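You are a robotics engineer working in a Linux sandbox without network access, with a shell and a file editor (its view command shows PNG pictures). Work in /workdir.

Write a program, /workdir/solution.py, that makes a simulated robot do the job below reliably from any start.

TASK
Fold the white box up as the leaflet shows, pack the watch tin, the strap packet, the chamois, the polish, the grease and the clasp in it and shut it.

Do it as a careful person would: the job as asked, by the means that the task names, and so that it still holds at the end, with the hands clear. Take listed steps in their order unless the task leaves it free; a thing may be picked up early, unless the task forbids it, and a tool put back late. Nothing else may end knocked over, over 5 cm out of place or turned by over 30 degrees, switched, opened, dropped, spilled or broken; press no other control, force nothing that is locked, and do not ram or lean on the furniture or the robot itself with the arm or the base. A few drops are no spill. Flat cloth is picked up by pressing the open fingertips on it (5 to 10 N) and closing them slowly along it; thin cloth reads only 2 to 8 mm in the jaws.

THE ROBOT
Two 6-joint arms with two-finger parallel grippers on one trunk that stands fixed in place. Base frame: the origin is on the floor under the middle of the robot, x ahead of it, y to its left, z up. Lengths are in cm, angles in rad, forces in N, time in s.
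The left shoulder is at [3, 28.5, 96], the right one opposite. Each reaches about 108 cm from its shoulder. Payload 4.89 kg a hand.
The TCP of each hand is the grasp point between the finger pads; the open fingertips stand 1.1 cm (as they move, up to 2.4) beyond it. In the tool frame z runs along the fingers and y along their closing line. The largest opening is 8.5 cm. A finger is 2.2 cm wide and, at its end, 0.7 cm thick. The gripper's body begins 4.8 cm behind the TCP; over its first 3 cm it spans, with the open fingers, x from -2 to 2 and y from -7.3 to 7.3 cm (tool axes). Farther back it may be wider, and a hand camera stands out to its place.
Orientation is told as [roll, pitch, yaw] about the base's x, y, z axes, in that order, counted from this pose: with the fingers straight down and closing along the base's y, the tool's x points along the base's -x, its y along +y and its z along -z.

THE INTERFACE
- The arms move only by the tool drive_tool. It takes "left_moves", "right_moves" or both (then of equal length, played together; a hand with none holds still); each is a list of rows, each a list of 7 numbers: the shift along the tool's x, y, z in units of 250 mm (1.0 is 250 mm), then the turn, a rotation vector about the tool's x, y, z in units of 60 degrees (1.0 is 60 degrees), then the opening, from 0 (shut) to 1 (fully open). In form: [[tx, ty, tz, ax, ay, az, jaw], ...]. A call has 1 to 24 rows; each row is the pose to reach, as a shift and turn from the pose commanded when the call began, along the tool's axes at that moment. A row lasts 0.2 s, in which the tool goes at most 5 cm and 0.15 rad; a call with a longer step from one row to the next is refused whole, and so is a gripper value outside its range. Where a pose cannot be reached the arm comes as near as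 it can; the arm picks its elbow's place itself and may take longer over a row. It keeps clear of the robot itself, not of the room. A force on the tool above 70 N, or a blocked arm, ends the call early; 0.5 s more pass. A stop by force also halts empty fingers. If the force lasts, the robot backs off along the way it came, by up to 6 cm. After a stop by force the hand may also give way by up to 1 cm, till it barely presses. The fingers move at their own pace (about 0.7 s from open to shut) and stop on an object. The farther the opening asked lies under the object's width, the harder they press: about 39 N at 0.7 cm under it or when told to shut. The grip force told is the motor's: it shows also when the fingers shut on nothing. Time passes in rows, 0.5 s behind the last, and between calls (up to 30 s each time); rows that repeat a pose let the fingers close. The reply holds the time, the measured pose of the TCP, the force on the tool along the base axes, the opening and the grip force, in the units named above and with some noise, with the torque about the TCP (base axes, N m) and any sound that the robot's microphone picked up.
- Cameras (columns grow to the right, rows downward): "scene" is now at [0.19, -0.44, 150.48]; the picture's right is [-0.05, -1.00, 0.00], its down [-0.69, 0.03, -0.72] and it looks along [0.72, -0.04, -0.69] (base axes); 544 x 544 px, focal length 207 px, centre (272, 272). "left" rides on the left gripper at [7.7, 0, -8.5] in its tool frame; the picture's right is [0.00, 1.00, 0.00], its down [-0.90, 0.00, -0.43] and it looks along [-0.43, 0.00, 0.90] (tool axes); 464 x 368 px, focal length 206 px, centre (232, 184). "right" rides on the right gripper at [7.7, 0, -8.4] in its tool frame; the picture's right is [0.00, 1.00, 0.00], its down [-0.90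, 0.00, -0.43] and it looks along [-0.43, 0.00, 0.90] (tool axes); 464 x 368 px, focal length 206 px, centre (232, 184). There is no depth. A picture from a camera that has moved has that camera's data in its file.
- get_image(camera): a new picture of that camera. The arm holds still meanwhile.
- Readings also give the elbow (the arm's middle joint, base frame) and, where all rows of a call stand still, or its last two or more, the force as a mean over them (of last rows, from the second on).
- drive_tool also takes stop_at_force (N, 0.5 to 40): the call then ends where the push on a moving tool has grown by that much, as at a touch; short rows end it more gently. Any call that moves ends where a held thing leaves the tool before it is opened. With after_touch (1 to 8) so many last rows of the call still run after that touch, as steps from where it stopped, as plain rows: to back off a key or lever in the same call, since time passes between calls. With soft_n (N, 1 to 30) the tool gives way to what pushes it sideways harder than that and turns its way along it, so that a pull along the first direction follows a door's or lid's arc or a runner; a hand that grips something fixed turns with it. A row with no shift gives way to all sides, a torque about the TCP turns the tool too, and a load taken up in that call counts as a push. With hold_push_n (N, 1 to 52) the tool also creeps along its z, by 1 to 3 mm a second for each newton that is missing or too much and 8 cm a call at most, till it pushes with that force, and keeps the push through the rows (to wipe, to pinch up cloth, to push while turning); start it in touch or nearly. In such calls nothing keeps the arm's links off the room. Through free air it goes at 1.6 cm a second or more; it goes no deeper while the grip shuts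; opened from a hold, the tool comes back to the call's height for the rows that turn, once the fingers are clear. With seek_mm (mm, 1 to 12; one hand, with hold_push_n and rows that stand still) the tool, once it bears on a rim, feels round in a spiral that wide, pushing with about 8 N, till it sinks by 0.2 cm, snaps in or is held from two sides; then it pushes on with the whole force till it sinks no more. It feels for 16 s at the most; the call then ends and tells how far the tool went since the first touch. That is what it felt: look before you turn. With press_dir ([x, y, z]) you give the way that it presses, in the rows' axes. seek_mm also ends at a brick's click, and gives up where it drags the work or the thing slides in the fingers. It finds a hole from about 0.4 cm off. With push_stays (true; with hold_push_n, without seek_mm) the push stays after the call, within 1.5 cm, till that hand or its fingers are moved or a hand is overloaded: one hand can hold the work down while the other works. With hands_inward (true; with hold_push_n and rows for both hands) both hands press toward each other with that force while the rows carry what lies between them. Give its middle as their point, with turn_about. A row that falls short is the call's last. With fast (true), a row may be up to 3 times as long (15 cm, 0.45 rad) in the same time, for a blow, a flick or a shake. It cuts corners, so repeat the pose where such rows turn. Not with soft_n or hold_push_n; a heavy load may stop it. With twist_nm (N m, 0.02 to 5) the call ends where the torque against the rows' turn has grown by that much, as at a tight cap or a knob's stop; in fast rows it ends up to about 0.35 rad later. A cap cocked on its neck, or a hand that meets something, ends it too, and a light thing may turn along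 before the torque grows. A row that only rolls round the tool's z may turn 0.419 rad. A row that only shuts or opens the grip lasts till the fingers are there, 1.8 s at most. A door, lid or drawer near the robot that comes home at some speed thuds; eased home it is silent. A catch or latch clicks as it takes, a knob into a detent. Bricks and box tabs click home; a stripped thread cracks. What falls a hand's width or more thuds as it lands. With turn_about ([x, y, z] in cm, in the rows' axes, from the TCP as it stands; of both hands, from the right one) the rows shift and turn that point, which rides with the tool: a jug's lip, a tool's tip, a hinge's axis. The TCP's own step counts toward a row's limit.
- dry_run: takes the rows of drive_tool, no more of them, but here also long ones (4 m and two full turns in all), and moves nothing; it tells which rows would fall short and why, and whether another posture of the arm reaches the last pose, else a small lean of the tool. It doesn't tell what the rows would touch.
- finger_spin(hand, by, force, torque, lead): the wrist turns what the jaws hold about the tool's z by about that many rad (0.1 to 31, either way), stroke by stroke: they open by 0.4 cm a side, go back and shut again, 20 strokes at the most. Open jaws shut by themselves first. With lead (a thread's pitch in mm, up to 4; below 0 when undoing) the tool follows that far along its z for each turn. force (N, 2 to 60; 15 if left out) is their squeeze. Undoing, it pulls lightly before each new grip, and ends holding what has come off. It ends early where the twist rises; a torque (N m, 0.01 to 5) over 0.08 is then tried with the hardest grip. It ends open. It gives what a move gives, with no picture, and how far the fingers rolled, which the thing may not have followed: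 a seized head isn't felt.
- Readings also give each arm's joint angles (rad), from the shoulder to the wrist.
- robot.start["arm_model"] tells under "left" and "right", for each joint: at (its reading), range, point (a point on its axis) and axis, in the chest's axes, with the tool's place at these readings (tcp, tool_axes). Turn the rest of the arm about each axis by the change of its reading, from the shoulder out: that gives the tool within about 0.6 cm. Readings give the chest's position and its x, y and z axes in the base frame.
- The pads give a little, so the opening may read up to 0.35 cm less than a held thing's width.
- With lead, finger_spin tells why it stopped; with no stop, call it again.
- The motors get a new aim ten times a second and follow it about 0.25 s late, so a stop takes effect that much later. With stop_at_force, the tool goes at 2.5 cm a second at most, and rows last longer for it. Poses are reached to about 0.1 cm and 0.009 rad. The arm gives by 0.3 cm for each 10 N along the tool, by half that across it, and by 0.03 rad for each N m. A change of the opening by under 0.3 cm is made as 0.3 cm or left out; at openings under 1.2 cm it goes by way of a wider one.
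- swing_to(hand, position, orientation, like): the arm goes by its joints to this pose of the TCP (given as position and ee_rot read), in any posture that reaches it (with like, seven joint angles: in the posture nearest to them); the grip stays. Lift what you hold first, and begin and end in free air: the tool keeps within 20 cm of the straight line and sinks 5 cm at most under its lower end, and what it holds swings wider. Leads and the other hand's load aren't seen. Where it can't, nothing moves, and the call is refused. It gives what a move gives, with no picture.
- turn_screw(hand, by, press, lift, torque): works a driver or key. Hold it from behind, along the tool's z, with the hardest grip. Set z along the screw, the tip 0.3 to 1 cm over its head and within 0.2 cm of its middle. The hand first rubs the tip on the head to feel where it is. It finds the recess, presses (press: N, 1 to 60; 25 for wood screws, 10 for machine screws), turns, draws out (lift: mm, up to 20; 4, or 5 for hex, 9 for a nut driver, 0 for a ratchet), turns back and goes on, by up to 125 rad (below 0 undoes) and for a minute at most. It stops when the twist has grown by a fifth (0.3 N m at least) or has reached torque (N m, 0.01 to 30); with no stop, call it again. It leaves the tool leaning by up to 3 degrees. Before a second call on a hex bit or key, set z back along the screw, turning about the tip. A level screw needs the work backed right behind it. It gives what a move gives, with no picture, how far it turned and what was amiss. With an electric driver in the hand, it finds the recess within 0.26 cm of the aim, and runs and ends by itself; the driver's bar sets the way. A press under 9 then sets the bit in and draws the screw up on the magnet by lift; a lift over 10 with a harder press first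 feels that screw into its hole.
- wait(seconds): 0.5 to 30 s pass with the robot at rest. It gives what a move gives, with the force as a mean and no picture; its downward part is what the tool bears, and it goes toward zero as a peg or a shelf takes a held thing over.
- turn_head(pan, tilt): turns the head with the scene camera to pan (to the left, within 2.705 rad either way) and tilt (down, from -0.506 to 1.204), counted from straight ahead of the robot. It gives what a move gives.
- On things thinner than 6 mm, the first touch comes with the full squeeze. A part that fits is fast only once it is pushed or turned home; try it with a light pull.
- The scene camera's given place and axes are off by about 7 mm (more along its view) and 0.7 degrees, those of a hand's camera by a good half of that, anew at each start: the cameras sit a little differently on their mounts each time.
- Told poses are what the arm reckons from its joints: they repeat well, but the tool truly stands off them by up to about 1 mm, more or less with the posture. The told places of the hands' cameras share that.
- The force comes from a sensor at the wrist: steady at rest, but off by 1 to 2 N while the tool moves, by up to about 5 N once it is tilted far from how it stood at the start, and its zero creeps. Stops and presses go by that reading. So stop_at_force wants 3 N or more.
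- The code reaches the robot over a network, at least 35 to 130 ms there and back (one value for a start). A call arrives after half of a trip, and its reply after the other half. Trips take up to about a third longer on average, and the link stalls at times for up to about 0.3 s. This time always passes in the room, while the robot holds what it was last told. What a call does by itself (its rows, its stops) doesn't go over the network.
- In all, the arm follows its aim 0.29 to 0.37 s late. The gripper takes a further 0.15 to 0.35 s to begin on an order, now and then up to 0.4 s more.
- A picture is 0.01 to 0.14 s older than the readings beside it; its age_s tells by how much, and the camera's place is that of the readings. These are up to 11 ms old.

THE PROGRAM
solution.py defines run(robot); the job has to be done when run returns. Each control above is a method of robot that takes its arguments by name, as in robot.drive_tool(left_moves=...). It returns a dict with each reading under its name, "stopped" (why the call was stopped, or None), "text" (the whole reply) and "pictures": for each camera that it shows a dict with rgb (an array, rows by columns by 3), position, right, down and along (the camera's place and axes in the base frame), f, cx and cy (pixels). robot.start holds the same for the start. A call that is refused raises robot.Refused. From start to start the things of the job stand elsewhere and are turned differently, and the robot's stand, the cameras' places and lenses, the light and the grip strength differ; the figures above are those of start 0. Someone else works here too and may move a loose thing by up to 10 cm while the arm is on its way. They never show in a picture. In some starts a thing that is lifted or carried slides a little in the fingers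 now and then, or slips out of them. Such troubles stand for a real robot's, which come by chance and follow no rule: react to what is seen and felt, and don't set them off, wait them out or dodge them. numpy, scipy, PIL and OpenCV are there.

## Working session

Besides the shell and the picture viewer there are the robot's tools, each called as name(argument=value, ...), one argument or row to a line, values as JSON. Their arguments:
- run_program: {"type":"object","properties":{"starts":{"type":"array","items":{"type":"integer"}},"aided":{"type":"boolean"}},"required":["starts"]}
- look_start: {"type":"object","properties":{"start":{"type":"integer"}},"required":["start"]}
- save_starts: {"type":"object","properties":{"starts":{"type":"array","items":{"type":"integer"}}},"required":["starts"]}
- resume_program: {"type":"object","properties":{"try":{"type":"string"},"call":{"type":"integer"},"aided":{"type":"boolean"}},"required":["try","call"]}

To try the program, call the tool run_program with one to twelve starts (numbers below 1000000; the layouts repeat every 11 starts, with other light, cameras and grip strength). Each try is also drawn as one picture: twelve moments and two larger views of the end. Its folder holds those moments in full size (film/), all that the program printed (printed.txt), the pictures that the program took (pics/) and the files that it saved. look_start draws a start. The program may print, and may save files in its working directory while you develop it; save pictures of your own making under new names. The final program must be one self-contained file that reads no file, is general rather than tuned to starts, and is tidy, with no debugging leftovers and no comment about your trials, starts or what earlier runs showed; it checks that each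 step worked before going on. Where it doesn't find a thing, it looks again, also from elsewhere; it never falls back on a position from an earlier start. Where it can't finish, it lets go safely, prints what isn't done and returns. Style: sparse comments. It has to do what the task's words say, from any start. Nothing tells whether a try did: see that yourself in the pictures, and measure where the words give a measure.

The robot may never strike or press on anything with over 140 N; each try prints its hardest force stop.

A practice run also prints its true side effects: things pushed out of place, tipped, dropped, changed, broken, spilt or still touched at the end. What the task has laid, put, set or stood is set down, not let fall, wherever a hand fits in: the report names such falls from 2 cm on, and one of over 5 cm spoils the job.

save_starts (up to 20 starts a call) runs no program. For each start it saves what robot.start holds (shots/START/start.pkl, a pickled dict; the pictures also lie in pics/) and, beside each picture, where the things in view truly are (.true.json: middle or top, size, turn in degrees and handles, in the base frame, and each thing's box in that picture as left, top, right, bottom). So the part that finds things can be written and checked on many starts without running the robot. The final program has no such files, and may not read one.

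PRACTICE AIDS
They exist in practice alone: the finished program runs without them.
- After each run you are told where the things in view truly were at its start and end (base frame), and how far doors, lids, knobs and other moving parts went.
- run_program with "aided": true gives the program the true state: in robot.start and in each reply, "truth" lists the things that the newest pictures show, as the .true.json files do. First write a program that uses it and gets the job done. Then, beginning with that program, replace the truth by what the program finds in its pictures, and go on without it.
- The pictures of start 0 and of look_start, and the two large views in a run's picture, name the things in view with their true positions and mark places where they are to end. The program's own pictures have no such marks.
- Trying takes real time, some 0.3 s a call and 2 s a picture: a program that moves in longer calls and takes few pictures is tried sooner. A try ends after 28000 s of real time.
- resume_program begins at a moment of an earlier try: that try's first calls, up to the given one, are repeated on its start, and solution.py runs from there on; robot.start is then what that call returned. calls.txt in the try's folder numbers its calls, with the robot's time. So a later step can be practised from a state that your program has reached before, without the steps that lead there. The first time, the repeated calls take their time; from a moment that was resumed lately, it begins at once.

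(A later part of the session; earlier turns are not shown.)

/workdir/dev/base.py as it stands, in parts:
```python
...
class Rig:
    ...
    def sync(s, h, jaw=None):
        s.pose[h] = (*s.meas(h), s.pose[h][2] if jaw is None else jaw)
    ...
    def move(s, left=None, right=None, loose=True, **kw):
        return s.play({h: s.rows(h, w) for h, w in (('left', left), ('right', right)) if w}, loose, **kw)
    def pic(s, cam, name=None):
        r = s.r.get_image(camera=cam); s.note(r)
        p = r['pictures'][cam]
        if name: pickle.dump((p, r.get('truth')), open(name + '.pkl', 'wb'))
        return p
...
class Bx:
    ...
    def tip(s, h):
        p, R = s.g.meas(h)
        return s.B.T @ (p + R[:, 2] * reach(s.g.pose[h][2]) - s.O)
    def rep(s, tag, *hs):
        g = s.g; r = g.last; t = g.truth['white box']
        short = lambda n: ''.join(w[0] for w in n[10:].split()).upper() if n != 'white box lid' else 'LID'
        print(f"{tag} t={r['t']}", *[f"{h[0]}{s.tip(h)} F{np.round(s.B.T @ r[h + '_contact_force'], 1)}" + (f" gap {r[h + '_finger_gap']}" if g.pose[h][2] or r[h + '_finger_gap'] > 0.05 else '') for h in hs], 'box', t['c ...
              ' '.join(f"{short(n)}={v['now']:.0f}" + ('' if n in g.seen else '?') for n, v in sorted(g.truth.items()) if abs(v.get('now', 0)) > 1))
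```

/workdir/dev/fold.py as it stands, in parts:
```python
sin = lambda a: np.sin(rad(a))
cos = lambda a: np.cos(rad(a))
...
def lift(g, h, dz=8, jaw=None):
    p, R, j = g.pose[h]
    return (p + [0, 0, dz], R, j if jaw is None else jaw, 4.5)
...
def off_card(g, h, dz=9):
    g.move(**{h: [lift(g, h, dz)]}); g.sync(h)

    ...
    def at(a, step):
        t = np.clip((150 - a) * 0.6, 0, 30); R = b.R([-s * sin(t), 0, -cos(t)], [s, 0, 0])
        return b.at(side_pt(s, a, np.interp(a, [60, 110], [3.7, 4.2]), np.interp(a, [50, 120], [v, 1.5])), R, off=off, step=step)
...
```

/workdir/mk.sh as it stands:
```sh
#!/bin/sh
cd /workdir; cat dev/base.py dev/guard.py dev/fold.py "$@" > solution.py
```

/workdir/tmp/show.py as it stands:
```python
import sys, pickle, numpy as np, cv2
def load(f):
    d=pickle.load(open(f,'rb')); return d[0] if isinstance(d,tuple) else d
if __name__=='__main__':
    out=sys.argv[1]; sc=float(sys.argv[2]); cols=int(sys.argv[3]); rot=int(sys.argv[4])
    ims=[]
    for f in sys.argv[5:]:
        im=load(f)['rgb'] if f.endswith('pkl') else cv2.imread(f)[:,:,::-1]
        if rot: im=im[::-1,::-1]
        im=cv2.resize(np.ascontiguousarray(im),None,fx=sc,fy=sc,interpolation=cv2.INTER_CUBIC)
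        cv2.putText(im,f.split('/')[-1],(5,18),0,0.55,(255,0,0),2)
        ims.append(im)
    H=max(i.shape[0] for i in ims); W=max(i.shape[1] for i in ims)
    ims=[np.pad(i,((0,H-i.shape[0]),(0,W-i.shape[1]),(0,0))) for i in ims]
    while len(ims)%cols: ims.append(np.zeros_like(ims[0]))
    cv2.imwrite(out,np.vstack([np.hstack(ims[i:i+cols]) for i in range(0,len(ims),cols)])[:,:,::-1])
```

resume_program(
  try="022_start1",
  call=79,
  aided=true,
)

```text
start 1: the program ran to its end; ended at 167 s after 10 calls; force stops 0; side effects: post box is still touched; post box left side is still touched; picture: runs/023_start1/film.png
truly, at the start (base frame, cm): white box middle [79.3, -3.1, 74.1], turned -17.0 degrees; watch tin middle [102.9, -35.8, 75.1], turned 122.0 degrees; white box inside top [79.4, -2.9, 74.3], turned -17.0 degrees; strap packet middle [63.5, -35.0, 74.9], turned -87.0 degrees; chamois middle [91.0, 44.4, 74.8], turned -1.0 degrees; polish middle [84.2, -29.7, 74.9], turned -79.0 degrees; grease middle [97.3, 32.4, 74.9], turned -74.0 degrees; clasp middle [81.0, 41.1, 74.8], turned 172.0 degrees; white box left lid wing middle [74.6, 21.2, 74.1], turned to 0.0 degrees (shut 90.0, open 0.0); white box left front ear middle [64.1, -10.2, 74.1], turned to -0.0 degrees (shut 90.0, open 0.0); white box inner wall middle [74.5, -18.9, 74.1], turned to -0.0 degrees (shut 90.0, open 0.0); white box left back ear middle [70.5, 11.1, 74.1], turned to 0.0 degrees (shut 90.0, open 0.0); white box wall top middle [75.3, -16.3, 74.1], turned to -0.0 degrees (shut 90.0, open 0.0); white box front wall middle [76.1, -13.7, 74.1], turned to -0.0 degrees (shut 90.0, open 0.0); white box lid middle [85.6, 17.6, 74.1], turned to 0.0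 degrees (shut 90.0, open 0.0); white box lid flap middle [88.5, 27.3, 74.1], turned to 0.0 degrees (shut 90.0, open 0.0)
truly, at the end (base frame, cm): white box middle [64.2, -4.3, 74.1], turned -89.0 degrees; watch tin middle [102.9, -35.8, 75.1], turned 122.0 degrees; white box inside top [64.4, -4.3, 74.3], turned -89.0 degrees; strap packet middle [63.5, -35.0, 74.9], turned -87.0 degrees; chamois middle [91.0, 44.4, 74.8], turned -1.0 degrees; polish middle [84.2, -29.7, 74.9], turned -79.0 degrees; clasp middle [81.0, 41.1, 74.8], turned 172.0 degrees; white box left back ear middle [72.5, 3.2, 76.4], turned to 89.4 degrees (shut 90.0, open 0.0); white box inner wall middle [54.9, -4.4, 79.3], turned to 65.5 degrees (shut 90.0, open 0.0); white box wall top middle [52.6, -4.4, 78.3], turned to 45.0 degrees (shut 90.0, open 0.0); white box left side middle [64.1, 5.8, 76.6], turned to 92.0 degrees (shut 90.0, open 0.0); white box front wall middle [54.1, -4.4, 76.0], turned to 51.7 degrees (shut 90.0, open 0.0); white box right front ear middle [55.7, -11.9, 76.9], turned to 84.7 degrees (shut 90.0, open 0.0); white box back wall middle [75.3, -4.2, 74.2], turned to 0.2 degrees (shut 90.0, open 0.0); white box left front ear middle [55.8, 2.8, 76.4], turned to 89.5 degrees (shut 90.0, open 0.0); white box right side middle [64.3, -14.7, 76.5], turned to 82.6 degrees (shut 90.0, open 0.0)
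truly, parts that move: white box left lid wing turns from 90 (shut) to 0 (open) degrees: 0 at the start, 0 to 0 on the way, 0 at the end; white box left front ear turns from 90 (shut) to 0 (open) degrees: -0 at the start, -0 to 90 on the way, 89.5 at the end; white box inner wall turns from 90 (shut) to 0 (open) degrees: -0 at the start, -0 to 110.4 on the way, 65.5 at the end; white box left back ear turns from 90 (shut) to 0 (open) degrees: 0 at the start, 0 to 89.4 on the way, 89.4 at the end; white box wall top turns from 90 (shut) to 0 (open) degrees: -0 at the start, -0 to 78.1 on the way, 45 at the end; white box front wall turns from 90 (shut) to 0 (open) degrees: -0 at the start, -0.2 to 90.5 on the way, 51.7 at the end; white box lid turns from 90 (shut) to 0 (open) degrees: 0 at the start, 0 to 0 on the way, -0 at the end; white box lid flap turns from 90 (shut) to 0 (open) degrees: 0 at the start, 0 to 0 on the way, 0 at the end
start t=153.8 r[ 1.5  -8.29  2.21] F[-1.2  1.2  5.7] gap 0.91 box [64.2, -4.3, 74.1] -89.0  FW=90 IW=110 LBE=89 LFE=90 LS=92 RBE=91 RFE=90 RS=88 WT=70
push 20 t=156.4 r[ 1.5  -8.27  0.87] F[-0.9  0.  10.9] gap 0.91 box [64.2, -4.3, 74.1] -89.0  FW=90 IW=110 LBE=89 LFE=90 LS=92 RBE=91 RFE=90 RS=88 WT=70
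push 30 t=158.4 r[ 1.52 -8.29  0.18] F[ 2.6 -6.5 30.5] gap 0.96 box [64.2, -4.3, 74.1] -89.0  FW=90 IW=110 LBE=89 LFE=90 LS=92 RBE=91 RFE=90 RS=88 WT=69
push 40 t=160.4 r[ 1.52 -8.26  0.16] F[ 3.9 -8.4 39. ] gap 0.99 box [64.2, -4.3, 74.1] -89.0  FW=90 IW=110 LBE=89 LFE=90 LS=92 RBE=91 RFE=90 RS=88 WT=69
push 50 t=162.5 r[ 1.5  -8.19  0.16] F[ 4.9 -9.5 51. ] gap 1.04 box [64.2, -4.3, 74.1] -89.0  FW=90 IW=110 LBE=89 LFE=90 LS=92 RBE=91 RFE=90 RS=88 WT=69
ABORT SHORT ['right'] [array([-0.08, -0.08, -2.11])]
```

```bash
cd /workdir; cat > dev/t3.py <<'E'

def job(g):
    g.pic('scene'); b = Bx(g); h = 'right'; o = 'left'
    p, R, j = g.pose[h]; b.rep('start', h)
    g.move(**{h: [(p, R, 0, 0.3)] * 3}); print(g.last[h + '_grasp_force'])
    for k in range(1, 5):
        g.move(**{h: [(p - Z * 0.5 * k, R, 0, 0.15)]}); g.pic('scene'); b.rep(f'push {k}', h)
    g.sync(h)
    g.move(**{h: [(g.pose[h][0], R, 0.3, 0.3)] * 4 + [lift(g, h, 8, 0.3)]}); g.pic('scene'); b.rep('let go', h)
    g.pic(h, 'done1'); g.pic(o, 'done2')
E
./mk.sh dev/t3.py
```

```text
(no output)
```

resume_program(
  try="022_start1",
  call=79,
  aided=true,
)

```text
start 1: the program ran to its end; ended at 170 s after 14 calls; force stops 0; side effects: post box is still touched; post box left side is still touched; picture: runs/024_start1/film.png
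truly, at the start (base frame, cm): white box middle [79.3, -3.1, 74.1], turned -17.0 degrees; watch tin middle [102.9, -35.8, 75.1], turned 122.0 degrees; white box inside top [79.4, -2.9, 74.3], turned -17.0 degrees; strap packet middle [63.5, -35.0, 74.9], turned -87.0 degrees; chamois middle [91.0, 44.4, 74.8], turned -1.0 degrees; polish middle [84.2, -29.7, 74.9], turned -79.0 degrees; grease middle [97.3, 32.4, 74.9], turned -74.0 degrees; clasp middle [81.0, 41.1, 74.8], turned 172.0 degrees; white box left lid wing middle [74.6, 21.2, 74.1], turned to 0.0 degrees (shut 90.0, open 0.0); white box left front ear middle [64.1, -10.2, 74.1], turned to -0.0 degrees (shut 90.0, open 0.0); white box inner wall middle [74.5, -18.9, 74.1], turned to -0.0 degrees (shut 90.0, open 0.0); white box left back ear middle [70.5, 11.1, 74.1], turned to 0.0 degrees (shut 90.0, open 0.0); white box wall top middle [75.3, -16.3, 74.1], turned to -0.0 degrees (shut 90.0, open 0.0); white box front wall middle [76.1, -13.7, 74.1], turned to -0.0 degrees (shut 90.0, open 0.0); white box lid middle [85.6, 17.6, 74.1], turned to 0.0 degrees (shut 90.0, open 0.0); white box lid flap middle [88.5, 27.3, 74.1], turned to 0.0 degrees (shut 90.0, open 0.0)
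truly, at the end (base frame, cm): white box middle [64.2, -4.3, 74.1], turned -89.0 degrees; white box inside top [64.4, -4.3, 74.3], turned -89.0 degrees; strap packet middle [63.5, -35.0, 74.9], turned -87.0 degrees; polish middle [84.2, -29.7, 74.9], turned -79.0 degrees; white box left back ear middle [72.5, 3.2, 76.4], turned to 89.4 degrees (shut 90.0, open 0.0); white box inner wall middle [54.9, -4.4, 79.3], turned to 65.6 degrees (shut 90.0, open 0.0); white box left side middle [64.1, 5.8, 76.6], turned to 92.0 degrees (shut 90.0, open 0.0); white box wall top middle [52.6, -4.4, 78.3], turned to 44.9 degrees (shut 90.0, open 0.0); white box front wall middle [54.1, -4.4, 76.1], turned to 51.8 degrees (shut 90.0, open 0.0); white box back wall middle [75.3, -4.2, 74.2], turned to 0.2 degrees (shut 90.0, open 0.0); white box left front ear middle [55.8, 2.8, 76.4], turned to 89.5 degrees (shut 90.0, open 0.0); white box right side middle [64.3, -14.7, 76.5], turned to 82.6 degrees (shut 90.0, open 0.0); white box right back ear middle [72.6, -12.0, 76.9], turned to 90.9 degrees (shut 90.0, open 0.0); white box left lid wing middle [86.0, 7.5, 74.2], turned to 0.0 degrees (shut 90.0, open 0.0); white box lid middle [85.8, -4.0, 74.2], turned to -0.2 degrees (shut 90.0, open 0.0); white box right lid wing middle [86.3, -15.6, 74.2], turned to 0.0 degrees (shut 90.0, open 0.0)
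truly, parts that move: white box left lid wing turns from 90 (shut) to 0 (open) degrees: 0 at the start, 0 to 0 on the way, 0 at the end; white box left front ear turns from 90 (shut) to 0 (open) degrees: -0 at the start, -0 to 89.6 on the way, 89.5 at the end; white box inner wall turns from 90 (shut) to 0 (open) degrees: -0 at the start, -0 to 110.4 on the way, 65.6 at the end; white box left back ear turns from 90 (shut) to 0 (open) degrees: 0 at the start, 0 to 89.4 on the way, 89.4 at the end; white box wall top turns from 90 (shut) to 0 (open) degrees: -0 at the start, -0 to 69.7 on the way, 44.9 at the end; white box front wall turns from 90 (shut) to 0 (open) degrees: -0 at the start, -0 to 90 on the way, 51.8 at the end; white box lid turns from 90 (shut) to 0 (open) degrees: 0 at the start, -0.2 to 0 on the way, -0.2 at the end; white box lid flap turns from 90 (shut) to 0 (open) degrees: 0 at the start, 0 to 0 on the way, 0 at the end
start t=153.8 r[ 1.5  -8.29  2.21] F[-1.2  1.2  5.7] gap 0.91 box [64.2, -4.3, 74.1] -89.0  FW=90 IW=110 LBE=89 LFE=90 LS=92 RBE=91 RS=88 WT=70
18.7
push 1 t=161.5 r[ 1.51 -8.28  2.24] F[ 0.3 -1.8 17.5] gap 0.91 box [64.2, -4.3, 74.1] -89.0  FW=90 IW=110 LBE=89 LFE=90 LS=92 RBE=91 RS=88 WT=70
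push 2 t=163.2 r[ 1.5  -8.28  2.02] F[ 1.  -3.4 23.8] gap 0.91 box [64.2, -4.3, 74.1] -89.0  FW=90 IW=110 LBE=89 LFE=90 LS=92 RBE=91 RS=88 WT=70
push 3 t=165.4 r[ 1.5  -8.29  1.54] F[ 1.4 -4.3 24.7] gap 0.91 box [64.2, -4.3, 74.1] -89.0  FW=90 IW=110 LBE=89 LFE=90 LS=92 RBE=91 RS=88 WT=70
push 4 t=167.0 r[ 1.5  -8.29  1.53] F[ 3.8 -7.1 34.9] gap 0.91 box [64.2, -4.3, 74.1] -89.0  FW=90 IW=110 LBE=89 LFE=90 LS=92 RBE=91 RS=88 WT=70
let go t=169.8 r[ 1.53 -8.35  8.05] F[ 0.1 -0.3 -0.2] gap 2.53 box [64.2, -4.3, 74.1] -89.0  FW=52 IW=66 LBE=89 LFE=90 LS=92 RBE=91 RS=83 WT=45
```

```bash
cd /workdir; python3 tmp/show.py tmp/m.png 1.7 2 0 runs/024_start1/done1.pkl runs/024_start1/done2.pkl
```

```text
(no output)
```

View /workdir/tmp/m.png

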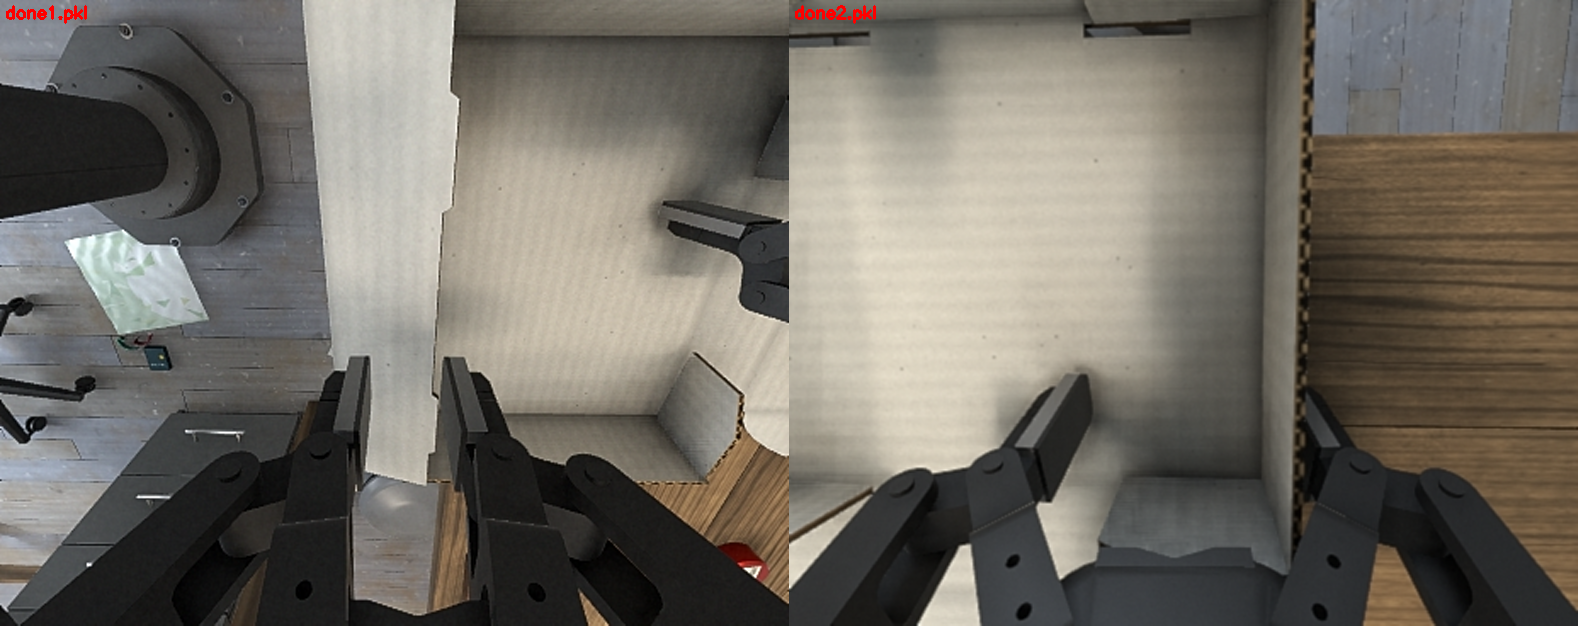

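```bash
cd /workdir; cat tmp/ortho.py | head -40; python3 - <<'E'
import pickle, numpy as np, cv2
p,t=pickle.load(open('/workdir/runs/024_start1/done2.pkl','rb'))
for x in t:
    if x['name'] in('white box','white box front wall','white box left front ear','white box inner wall','white box wall top'): print(x)
yaw=np.radians(-89.4); O=np.array([64.2,-4.3])
S=80
us=np.arange(-11,-1,1/S); vs=np.arange(-9.5,-6,1/S)
Uu,Vv=np.meshgrid(us,vs)
P=np.stack([O[0]+Uu*np.cos(yaw)-Vv*np.sin(yaw),O[1]+Uu*np.sin(yaw)+Vv*np.cos(yaw),np.full_like(Uu,74.3)],-1)-p['position']
z=P@p['along']; mx=p['cx']+p['f']*(P@p['right'])/z; my=p['cy']+p['f']*(P@p['down'])/z
im=cv2.remap(p['rgb'],mx.astype('f4')-0.5,my.astype('f4')-0.5,cv2.INTER_CUBIC)
for v in np.arange(-9,-6,0.5): cv2.line(im,(0,int((v+9.5)*S)),(30,int((v+9.5)*S)),(255,0,0),1); cv2.putText(im,str(v),(32,int((v+9.5)*S)),0,0.4,(255,0,0))
cv2.imwrite('/workdir/tmp/m.png',cv2.resize(im[:,:,::-1],None,fx=1.6,fy=1.6))
E
```

```text
import pickle, numpy as np, cv2, sys
def ortho(p, c, yaw, u0,u1,v0,v1, z, sc):
    # image right = +u (box x), image up = +v (box y)
    us=np.arange(u0,u1,1/sc); vs=np.arange(v1,v0,-1/sc)
    U,V=np.meshgrid(us,vs)
    cs,sn=np.cos(yaw),np.sin(yaw)
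    P=np.stack([c[0]+cs*U-sn*V,c[1]+sn*U+cs*V,np.full_like(U,z)],-1)-p['position']
    d=P@p['along']
    mx=(P@p['right']/d*p['f']+p['cx']-0.5).astype(np.float32); my=(P@p['down']/d*p['f']+p['cy']-0.5).astype(np.float32)
    mx[d<1]=-100
    return cv2.remap(p['rgb'],mx,my,cv2.INTER_CUBIC)
if __name__=='__main__':
    ims=[]
    for k in [7,10,16]:
        p=pickle.load(open(f'runs/003_start0/v{k}.pkl','rb'))[0]
        im=ortho(p,[75.9,-7.0],np.radians(-23),-17,17,-21,36,74.3,16)
        ims.append(im)
    cv2.imwrite('tmp/m2.png',np.hstack(ims)[:,:,::-1])
{'name': 'white box', 'centre': [64.2, -4.3, 74.1], 'size': [20.3, 17.3, 0.3], 'yaw': -89.0, 'tilt': 0, 'foot_top_z': [74.0, 74.3]}
{'name': 'white box inner wall', 'centre': [54.9, -4.4, 79.3], 'handles': [[56.4, -4.4, 79.8]], 'moves': 'turns', 'axis': [-0.01, 1.0, 0.0], 'pivot': [52.7, -4.4, 78.6], 'now': 65.6, 'shut_open': [90.0, 0.0]}
{'name': 'white box wall top', 'centre': [52.6, -4.4, 78.3], 'moves': 'turns', 'axis': [-0.01, 1.0, 0.0], 'pivot': [52.6, -4.4, 77.9], 'now': 44.9, 'shut_open': [90.0, 0.0]}
{'name': 'white box front wall', 'centre': [54.1, -4.4, 76.1], 'moves': 'turns', 'axis': [-0.01, 1.0, 0.0], 'pivot': [55.6, -4.4, 74.1], 'now': 51.8, 'shut_open': [90.0, 0.0]}
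{'name': 'white box left front ear', 'centre': [55.8, 2.8, 76.4], 'handles': [[55.8, 0.5, 75.4]], 'moves': 'turns', 'axis': [0.0, -0.03, 1.0], 'pivot': [55.8, 5.7, 76.6], 'now': 89.5, 'shut_open': [90.0, 0.0]}
```

View /workdir/tmp/m.png

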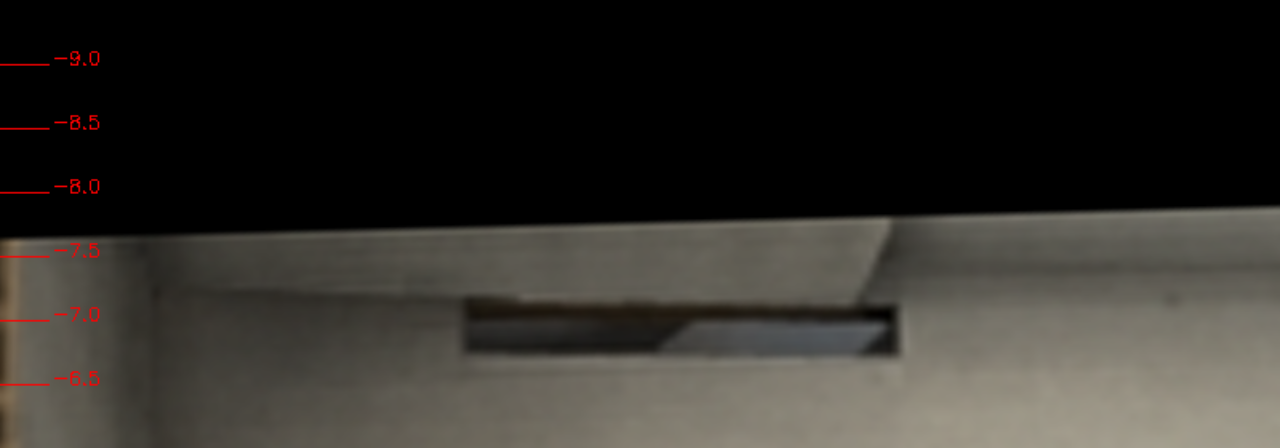

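```bash
cd /workdir; python3 - <<'E'
import json,glob
for k in range(11):
    T={}
    for f in glob.glob(f'shots/{k}/pics/*.true.json'):
        d=json.load(open(f))
        for t in (d if isinstance(d,list) else d['things']): T[t['name']]=t
    print(k,[ (n,t['centre'],t.get('size'),t.get('yaw'),t.get('tilt')) for n,t in T.items() if not n.startswith('white box ') and n in('leaflet','white box') or 'table' in n or 'bench' in n])
E
cat tmp/lay.py; python3 tmp/lay.py
```

```text
0 [('white box', [75.9, -7.0, 74.1], [20.3, 17.3, 0.3], -23.0, 0)]
1 [('white box', [79.3, -3.1, 74.1], [20.3, 17.3, 0.3], -17.0, 0)]
2 [('white box', [82.4, -6.3, 74.1], [20.3, 17.3, 0.3], 31.0, 0)]
3 [('white box', [79.3, -10.2, 74.1], [20.3, 17.3, 0.3], 12.0, 0)]
4 [('white box', [80.7, -9.0, 74.1], [20.3, 17.3, 0.3], -11.0, 0)]
5 [('white box', [78.4, 0.1, 74.1], [20.3, 17.3, 0.3], -14.0, 0)]
6 [('white box', [79.2, -5.7, 74.1], [20.3, 17.3, 0.3], -6.0, 0)]
7 [('white box', [80.0, -16.5, 74.1], [20.3, 17.3, 0.3], 20.0, 0)]
8 [('white box', [82.5, 1.3, 74.1], [20.3, 17.3, 0.3], -4.0, 0)]
9 [('white box', [79.4, -11.5, 74.1], [20.3, 17.3, 0.3], 161.0, 0)]
10 [('white box', [75.4, -19.4, 74.1], [20.3, 17.3, 0.3], -17.0, 0)]
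import pickle, numpy as np, cv2, json, glob
half=[(9.8,-18.7),(9.8,-13.8),(14.2,-13.8),(15,-12.3),(15,12.3),(14.2,13.8),(9.9,13.8),(12.3,15.3),(13.8,18.5),(13.8,27.6),(9.7,29.2),(9.3,29.7),(8.3,34)]
OUT=np.array(half+[(-u,v) for u,v in half[::-1]])
EDGE=[59,59,63,59,59,63,59,59,59,63,59]
def tr(P,c,yaw):
    cs,sn=np.cos(yaw),np.sin(yaw); return P@np.array([[cs,sn],[-sn,cs]])+c
S=4.2
def px(P): return np.c_[(62-P[:,1])*S,(116-P[:,0])*S].astype(np.int32)
ims=[]
for k in range(11):
    T={}
    for f in glob.glob(f'shots/{k}/pics/*.true.json'):
        d=json.load(open(f))
        for t in (d if isinstance(d,list) else d['things']): T[t['name']]=t
    im=np.full((int(76*S),int(124*S),3),255,np.uint8)
    b=T['white box']
    cv2.polylines(im,[px(tr(OUT,b['centre'][:2],np.radians(b['yaw'])))],1,(0,0,0),1)
    cv2.polylines(im,[px(tr(OUT,[EDGE[k]+3.6,b['centre'][1]*0+0],-np.pi/2))],1,(255,150,0),1)
    cv2.line(im,(0,int((116-EDGE[k])*S)),(2000,int((116-EDGE[k])*S)),(0,100,200))
    n=0
    for nm,t in T.items():
        if nm.startswith('white'): continue
        a,bb=t['size'][0]/2,t['size'][1]/2
        cv2.fillPoly(im,[px(tr(np.array([[a,bb],[-a,bb],[-a,-bb],[a,-bb]]),t['centre'][:2],np.radians(t['yaw'])))],(0,0,255) if 'leaf' not in nm else (0,200,0))
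        cv2.putText(im,nm[:3],tuple(px(np.array([t['centre'][:2]]))[0]+[8,-8]),0,0.4,(0,0,0)); n+=1
    cv2.putText(im,f'{k} n={n}',(4,16),0,0.5,(0,0,0)); cv2.rectangle(im,(0,0),(im.shape[1]-1,im.shape[0]-1),(0,0,0))
    ims.append(im)
ims.append(ims[0]*0)
cv2.imwrite('tmp/m.png',np.vstack([np.hstack(ims[i:i+3]) for i in range(0,12,3)]))
```

View /workdir/tmp/m.png

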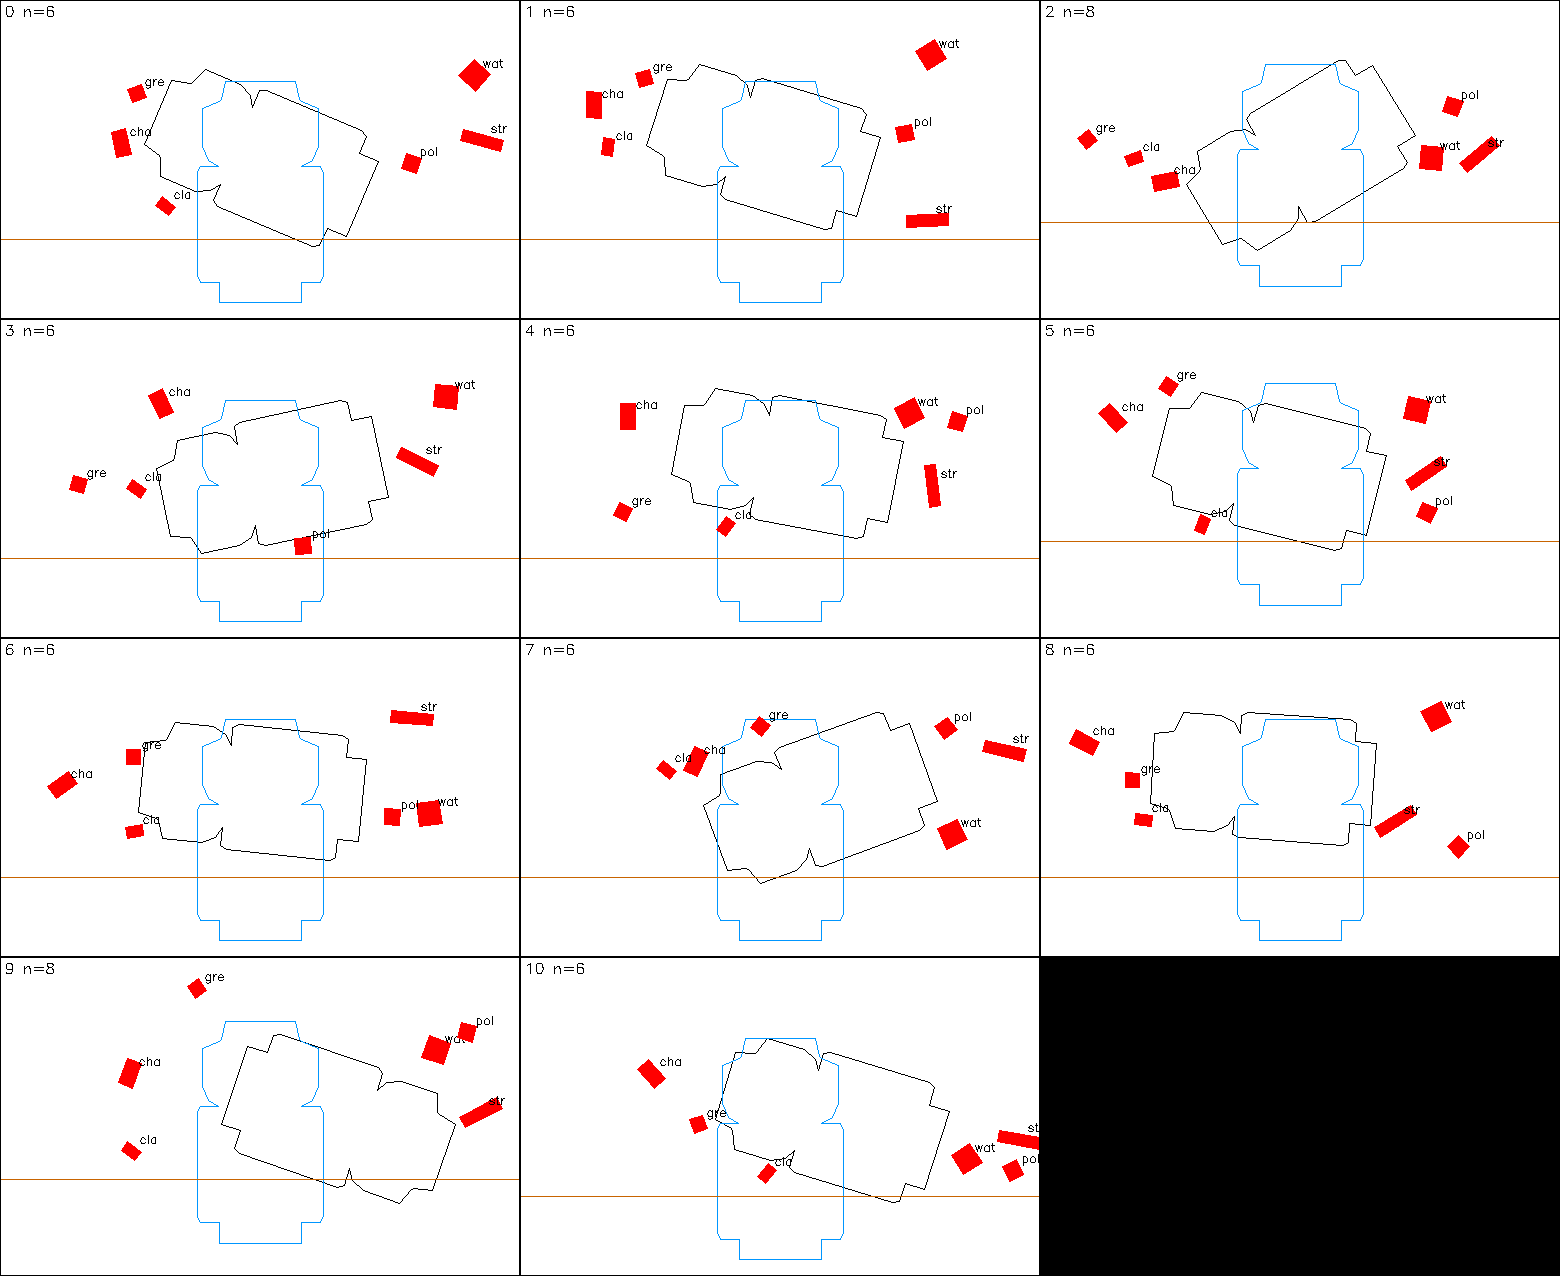

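```bash
cd /workdir; grep -l leaflet runs/*/pics/*.json shots/*/pics/*.json 2>/dev/null | head; python3 - <<'E'
import pickle,glob
seen=set()
for f in sorted(glob.glob('/workdir/runs/*/*.pkl')):
    try: d=pickle.load(open(f,'rb'))
    except Exception: continue
    if isinstance(d,tuple) and d[1]:
        for t in d[1]:
            if 'leaf' in t['name'] and str(t) not in seen: seen.add(str(t)); print(f,t)
E
```

```text
/workdir/runs/002_start0/v1.pkl {'name': 'leaflet', 'centre': [108.5, -10.7, 87.3], 'size': [42.0, 19.3, 26.5], 'yaw': -91.0, 'tilt': 0, 'foot_top_z': [74.0, 100.5]}
```

```bash
cd /workdir; cat > dev/t3.py <<'E'

def job(g):
    g.pic('scene'); b = Bx(g); h = 'right'; o = 'left'; s = 1
    p, R, j = g.pose[h]; b.rep('start', h)
    c = b.tip(h); j = 0.09
    R = b.R(-Z * cos(50) - s * U * sin(50), -s * U)
    g.move(**{h: [b.at([c[0] - s * 1, c[1], 3.0], R, j, 0.3)]}); g.pic('scene'); b.rep('pitched', h)
    for f in (20, 30, 40):
        g.move(**{h: [(g.pose[h][0], R, j, 0.3)] * 6}, hold_push_n=f, press_dir=list(R.T @ -Z)); g.pic('scene'); b.rep(f'push {f}', h)
    g.pic(o, 'done0')
    g.move(**{h: [(g.pose[h][0] + Z, R, 0.3, 0.3)]}, hold_push_n=2, press_dir=list(R.T @ -Z))
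    g.move(**{h: [(g.pose[h][0], R, 0.3, 0.3)] * 4 + [lift(g, h, 8, 0.3)]}); g.pic('scene'); b.rep('let go', h)
    g.pic(h, 'done1'); g.pic(o, 'done2')
E
./mk.sh dev/t3.py
```

```text
(no output)
```

resume_program(
  try="022_start1",
  call=79,
  aided=true,
)

```text
start 1: the program ran to its end; ended at 166 s after 15 calls; force stops 0; side effects: post box is still touched; post box left side is still touched; picture: runs/025_start1/film.png
truly, at the start (base frame, cm): white box middle [79.3, -3.1, 74.1], turned -17.0 degrees; watch tin middle [102.9, -35.8, 75.1], turned 122.0 degrees; white box inside top [79.4, -2.9, 74.3], turned -17.0 degrees; strap packet middle [63.5, -35.0, 74.9], turned -87.0 degrees; chamois middle [91.0, 44.4, 74.8], turned -1.0 degrees; polish middle [84.2, -29.7, 74.9], turned -79.0 degrees; grease middle [97.3, 32.4, 74.9], turned -74.0 degrees; clasp middle [81.0, 41.1, 74.8], turned 172.0 degrees; white box left lid wing middle [74.6, 21.2, 74.1], turned to 0.0 degrees (shut 90.0, open 0.0); white box left front ear middle [64.1, -10.2, 74.1], turned to -0.0 degrees (shut 90.0, open 0.0); white box inner wall middle [74.5, -18.9, 74.1], turned to -0.0 degrees (shut 90.0, open 0.0); white box left back ear middle [70.5, 11.1, 74.1], turned to 0.0 degrees (shut 90.0, open 0.0); white box wall top middle [75.3, -16.3, 74.1], turned to -0.0 degrees (shut 90.0, open 0.0); white box front wall middle [76.1, -13.7, 74.1], turned to -0.0 degrees (shut 90.0, open 0.0); white box lid middle [85.6, 17.6, 74.1], turned to 0.0 degrees (shut 90.0, open 0.0); white box lid flap middle [88.5, 27.3, 74.1], turned to 0.0 degrees (shut 90.0, open 0.0)
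truly, at the end (base frame, cm): white box middle [64.2, -4.3, 74.1], turned -89.0 degrees; watch tin middle [102.9, -35.8, 75.1], turned 122.0 degrees; white box inside top [64.4, -4.3, 74.3], turned -89.0 degrees; strap packet middle [63.5, -35.0, 74.9], turned -87.0 degrees; chamois middle [91.0, 44.4, 74.8], turned -1.0 degrees; clasp middle [81.0, 41.1, 74.8], turned 172.0 degrees; white box left back ear middle [72.5, 3.2, 76.5], turned to 89.4 degrees (shut 90.0, open 0.0); white box left side middle [64.1, 5.8, 76.6], turned to 91.8 degrees (shut 90.0, open 0.0); white box wall top middle [55.9, -4.4, 79.1], turned to 71.1 degrees (shut 90.0, open 0.0); white box inner wall middle [56.2, -4.4, 76.8], turned to 107.6 degrees (shut 90.0, open 0.0); white box front wall middle [55.5, -4.4, 76.6], turned to 89.7 degrees (shut 90.0, open 0.0); white box back wall middle [75.3, -4.2, 74.2], turned to 0.2 degrees (shut 90.0, open 0.0); white box left front ear middle [55.8, 2.8, 76.5], turned to 89.6 degrees (shut 90.0, open 0.0); white box right back ear middle [72.6, -11.7, 76.6], turned to 90.9 degrees (shut 90.0, open 0.0); white box left lid wing middle [86.0, 7.5, 74.2], turned to 0.0 degrees (shut 90.0, open 0.0); white box lid middle [85.8, -4.0, 74.2], turned to -0.2 degrees (shut 90.0, open 0.0)
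truly, parts that move: white box left lid wing turns from 90 (shut) to 0 (open) degrees: 0 at the start, 0 to 0 on the way, 0 at the end; white box left front ear turns from 90 (shut) to 0 (open) degrees: -0 at the start, -0 to 89.6 on the way, 89.6 at the end; white box inner wall turns from 90 (shut) to 0 (open) degrees: -0 at the start, -0 to 111.1 on the way, 107.6 at the end; white box left back ear turns from 90 (shut) to 0 (open) degrees: 0 at the start, 0 to 89.4 on the way, 89.4 at the end; white box wall top turns from 90 (shut) to 0 (open) degrees: -0 at the start, -0 to 72.8 on the way, 71.1 at the end; white box front wall turns from 90 (shut) to 0 (open) degrees: -0 at the start, -0 to 90 on the way, 89.7 at the end; white box lid turns from 90 (shut) to 0 (open) degrees: 0 at the start, -0.2 to 0 on the way, -0.2 at the end; white box lid flap turns from 90 (shut) to 0 (open) degrees: 0 at the start, 0 to 0 on the way, 0 at the end
start t=153.8 r[ 1.5  -8.29  2.21] F[-1.2  1.2  5.7] gap 0.91 box [64.2, -4.3, 74.1] -89.0  FW=90 IW=110 LBE=89 LFE=90 LS=92 RBE=91 RS=88 WT=70
pitched t=156.0 r[ 0.64 -8.28  2.68] F[1.  2.  1.1] gap 0.91 box [64.2, -4.3, 74.1] -89.0  FW=90 IW=111 LBE=89 LFE=90 LS=92 RBE=91 RS=88 WT=69
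push 20 t=158.0 r[ 0.53 -8.31  1.49] F[-1.2  0.5  8.3] gap 0.91 box [64.2, -4.3, 74.1] -89.0  FW=90 IW=111 LBE=89 LFE=90 LS=92 RBE=91 RS=88 WT=69
push 30 t=160.0 r[ 0.61 -8.3   1.25] F[-1.5 -3.9 29.2] gap 0.96 box [64.2, -4.3, 74.1] -89.0  FW=90 IW=108 LBE=89 LFE=90 LS=92 RBE=91 RS=88 WT=72
push 40 t=162.0 r[ 0.62 -8.28  1.22] F[-2.9 -6.3 38.4] gap 0.96 box [64.2, -4.3, 74.1] -89.0  FW=90 IW=107 LBE=89 LFE=90 LS=92 RBE=91 RS=88 WT=73
let go t=165.7 r[ 0.68 -8.41  9.58] F[-1.2 -0.7  0.7] gap 2.53 box [64.2, -4.3, 74.1] -89.0  FW=90 IW=108 LBE=89 LFE=90 LS=92 RBE=91 RS=88 WT=71
```

```bash
cd /workdir; sed -i 's/cos(50) - s \* U \* sin(50)/cos(60) - s * U * sin(60)/; s/c\[0\] - s \* 1, c\[1\], 3.0/c[0] - s * 2, c[1], 3.6/' dev/t3.py; ./mk.sh dev/t3.py
```

```text
(no output)
```

resume_program(
  try="022_start1",
  call=79,
  aided=true,
)

```text
start 1: the program ran to its end; ended at 168 s after 16 calls; force stops 0; side effects: post box is still touched; post box left side is still touched; picture: runs/026_start1/film.png
truly, at the start (base frame, cm): white box middle [79.3, -3.1, 74.1], turned -17.0 degrees; watch tin middle [102.9, -35.8, 75.1], turned 122.0 degrees; white box inside top [79.4, -2.9, 74.3], turned -17.0 degrees; strap packet middle [63.5, -35.0, 74.9], turned -87.0 degrees; chamois middle [91.0, 44.4, 74.8], turned -1.0 degrees; polish middle [84.2, -29.7, 74.9], turned -79.0 degrees; grease middle [97.3, 32.4, 74.9], turned -74.0 degrees; clasp middle [81.0, 41.1, 74.8], turned 172.0 degrees; white box left lid wing middle [74.6, 21.2, 74.1], turned to 0.0 degrees (shut 90.0, open 0.0); white box left front ear middle [64.1, -10.2, 74.1], turned to -0.0 degrees (shut 90.0, open 0.0); white box inner wall middle [74.5, -18.9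, 74.1], turned to -0.0 degrees (shut 90.0, open 0.0); white box left back ear middle [70.5, 11.1, 74.1], turned to 0.0 degrees (shut 90.0, open 0.0); white box wall top middle [75.3, -16.3, 74.1], turned to -0.0 degrees (shut 90.0, open 0.0); white box front wall middle [76.1, -13.7, 74.1], turned to -0.0 degrees (shut 90.0, open 0.0); white box lid middle [85.6, 17.6, 74.1], turned to 0.0 degrees (shut 90.0, open 0.0); white box lid flap middle [88.5, 27.3, 74.1], turned to 0.0 degrees (shut 90.0, open 0.0)
truly, at the end (base frame, cm): white box middle [64.2, -4.2, 74.1], turned -90.0 degrees; watch tin middle [102.9, -35.8, 75.1], turned 122.0 degrees; white box inside top [64.4, -4.2, 74.3], turned -90.0 degrees; strap packet middle [63.5, -35.0, 74.9], turned -87.0 degrees; chamois middle [91.0, 44.4, 74.8], turned -1.0 degrees; polish middle [84.2, -29.7, 74.9], turned -79.0 degrees; grease middle [97.3, 32.4, 74.9], turned -74.0 degrees; clasp middle [81.0, 41.1, 74.8], turned 172.0 degrees; white box left back ear middle [72.5, 3.2, 76.5], turned to 89.4 degrees (shut 90.0, open 0.0); white box left side middle [64.2, 5.8, 76.6], turned to 91.8 degrees (shut 90.0, open 0.0); white box wall top middle [55.8, -4.3, 79.1], turned to 71.3 degrees (shut 90.0, open 0.0); white box inner wall middle [56.2, -4.3, 76.8], turned to 107.4 degrees (shut 90.0, open 0.0); white box back wall middle [75.3, -4.2, 74.2], turned to 0.2 degrees (shut 90.0, open 0.0); white box front wall middle [55.5, -4.3, 76.6], turned to 89.7 degrees (shut 90.0, open 0.0); white box left front ear middle [55.8, 2.9, 76.5], turned to 89.6 degrees (shut 90.0, open 0.0); white box right back ear middle [72.5, -11.7, 76.6], turned to 90.9 degrees (shut 90.0, open 0.0)
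truly, parts that move: white box left lid wing turns from 90 (shut) to 0 (open) degrees: 0 at the start, 0 to 0 on the way, 0 at the end; white box left front ear turns from 90 (shut) to 0 (open) degrees: -0 at the start, -0 to 89.6 on the way, 89.6 at the end; white box inner wall turns from 90 (shut) to 0 (open) degrees: -0 at the start, -0 to 111.5 on the way, 107.4 at the end; white box left back ear turns from 90 (shut) to 0 (open) degrees: 0 at the start, 0 to 89.4 on the way, 89.4 at the end; white box wall top turns from 90 (shut) to 0 (open) degrees: -0 at the start, -0 to 73 on the way, 71.3 at the end; white box front wall turns from 90 (shut) to 0 (open) degrees: -0 at the start, -0 to 90 on the way, 89.7 at the end; white box lid turns from 90 (shut) to 0 (open) degrees: 0 at the start, -0.2 to 0 on the way, -0.2 at the end; white box lid flap turns from 90 (shut) to 0 (open) degrees: 0 at the start, 0 to 0 on the way, 0 at the end
start t=153.8 r[ 1.5  -8.29  2.21] F[-1.2  1.2  5.7] gap 0.91 box [64.2, -4.3, 74.1] -89.0  FW=90 IW=110 LBE=89 LFE=90 LS=92 RBE=91 RS=88 WT=70
pitched t=157.0 r[-0.29 -8.31  3.29] F[2.6 1.7 1.2] gap 0.96 box [64.2, -4.2, 74.1] -90.0  FW=90 IW=112 LBE=89 LFE=90 LS=92 RBE=91 RS=88 WT=68
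(left the tool)
push 20 t=159.8 r[-0.39 -8.33  2.61] F[ 1.4 -5.7 16.1] gap 0.96 box [64.2, -4.2, 74.1] -90.0  FW=90 IW=110 LBE=89 LFE=90 LS=92 RBE=91 RS=88 WT=69
push 30 t=161.8 r[-0.32 -8.3   2.36] F[ 3.5 -8.9 28. ] gap 0.99 box [64.2, -4.2, 74.1] -90.0  FW=90 IW=108 LBE=89 LFE=90 LS=92 RBE=91 RS=88 WT=72
push 40 t=163.8 r[-0.35 -8.27  2.35] F[ 2.  -9.6 39.5] gap 1.04 box [64.2, -4.2, 74.1] -90.0  FW=90 IW=106 LBE=89 LFE=90 LS=92 RBE=91 RS=88 WT=73
let go t=167.4 r[-0.4  -8.26 10.68] F[-1.1 -0.4  0.3] gap 2.56 box [64.2, -4.2, 74.1] -90.0  FW=90 IW=107 LBE=89 LFE=90 LS=92 RBE=91 RS=88 WT=71
```

```bash
cd /workdir; tail -6 runs/026_start1/calls.txt; cat > dev/t4.py <<'E'

def job(g):
    g.pic('scene'); b = Bx(g); h = 'right'; o = 'left'; s = 1
    R = b.R(-Z, -V)
    g.move(**{h: [b.at([1, -8.0, 9], R, 0), b.at([1, -8.0, 5.6], R, 0, 1)]}); b.rep('above', h)
    for f in (10, 20, 30, 40, 50):
        g.move(**{h: [(g.pose[h][0], R, 0, 0.3)] * 6}, hold_push_n=f); g.pic('scene'); b.rep(f'push {f}', h)
    print(g.last['text'])
    off_card(g, h); g.pic('scene'); b.rep('let go', h)
E
./mk.sh dev/t4.py
```

```text
90 164.0 s get_image
91 165.5 s drive_tool
92 167.4 s drive_tool
93 167.5 s get_image
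94 167.6 s get_image
95 167.6 s get_image
```

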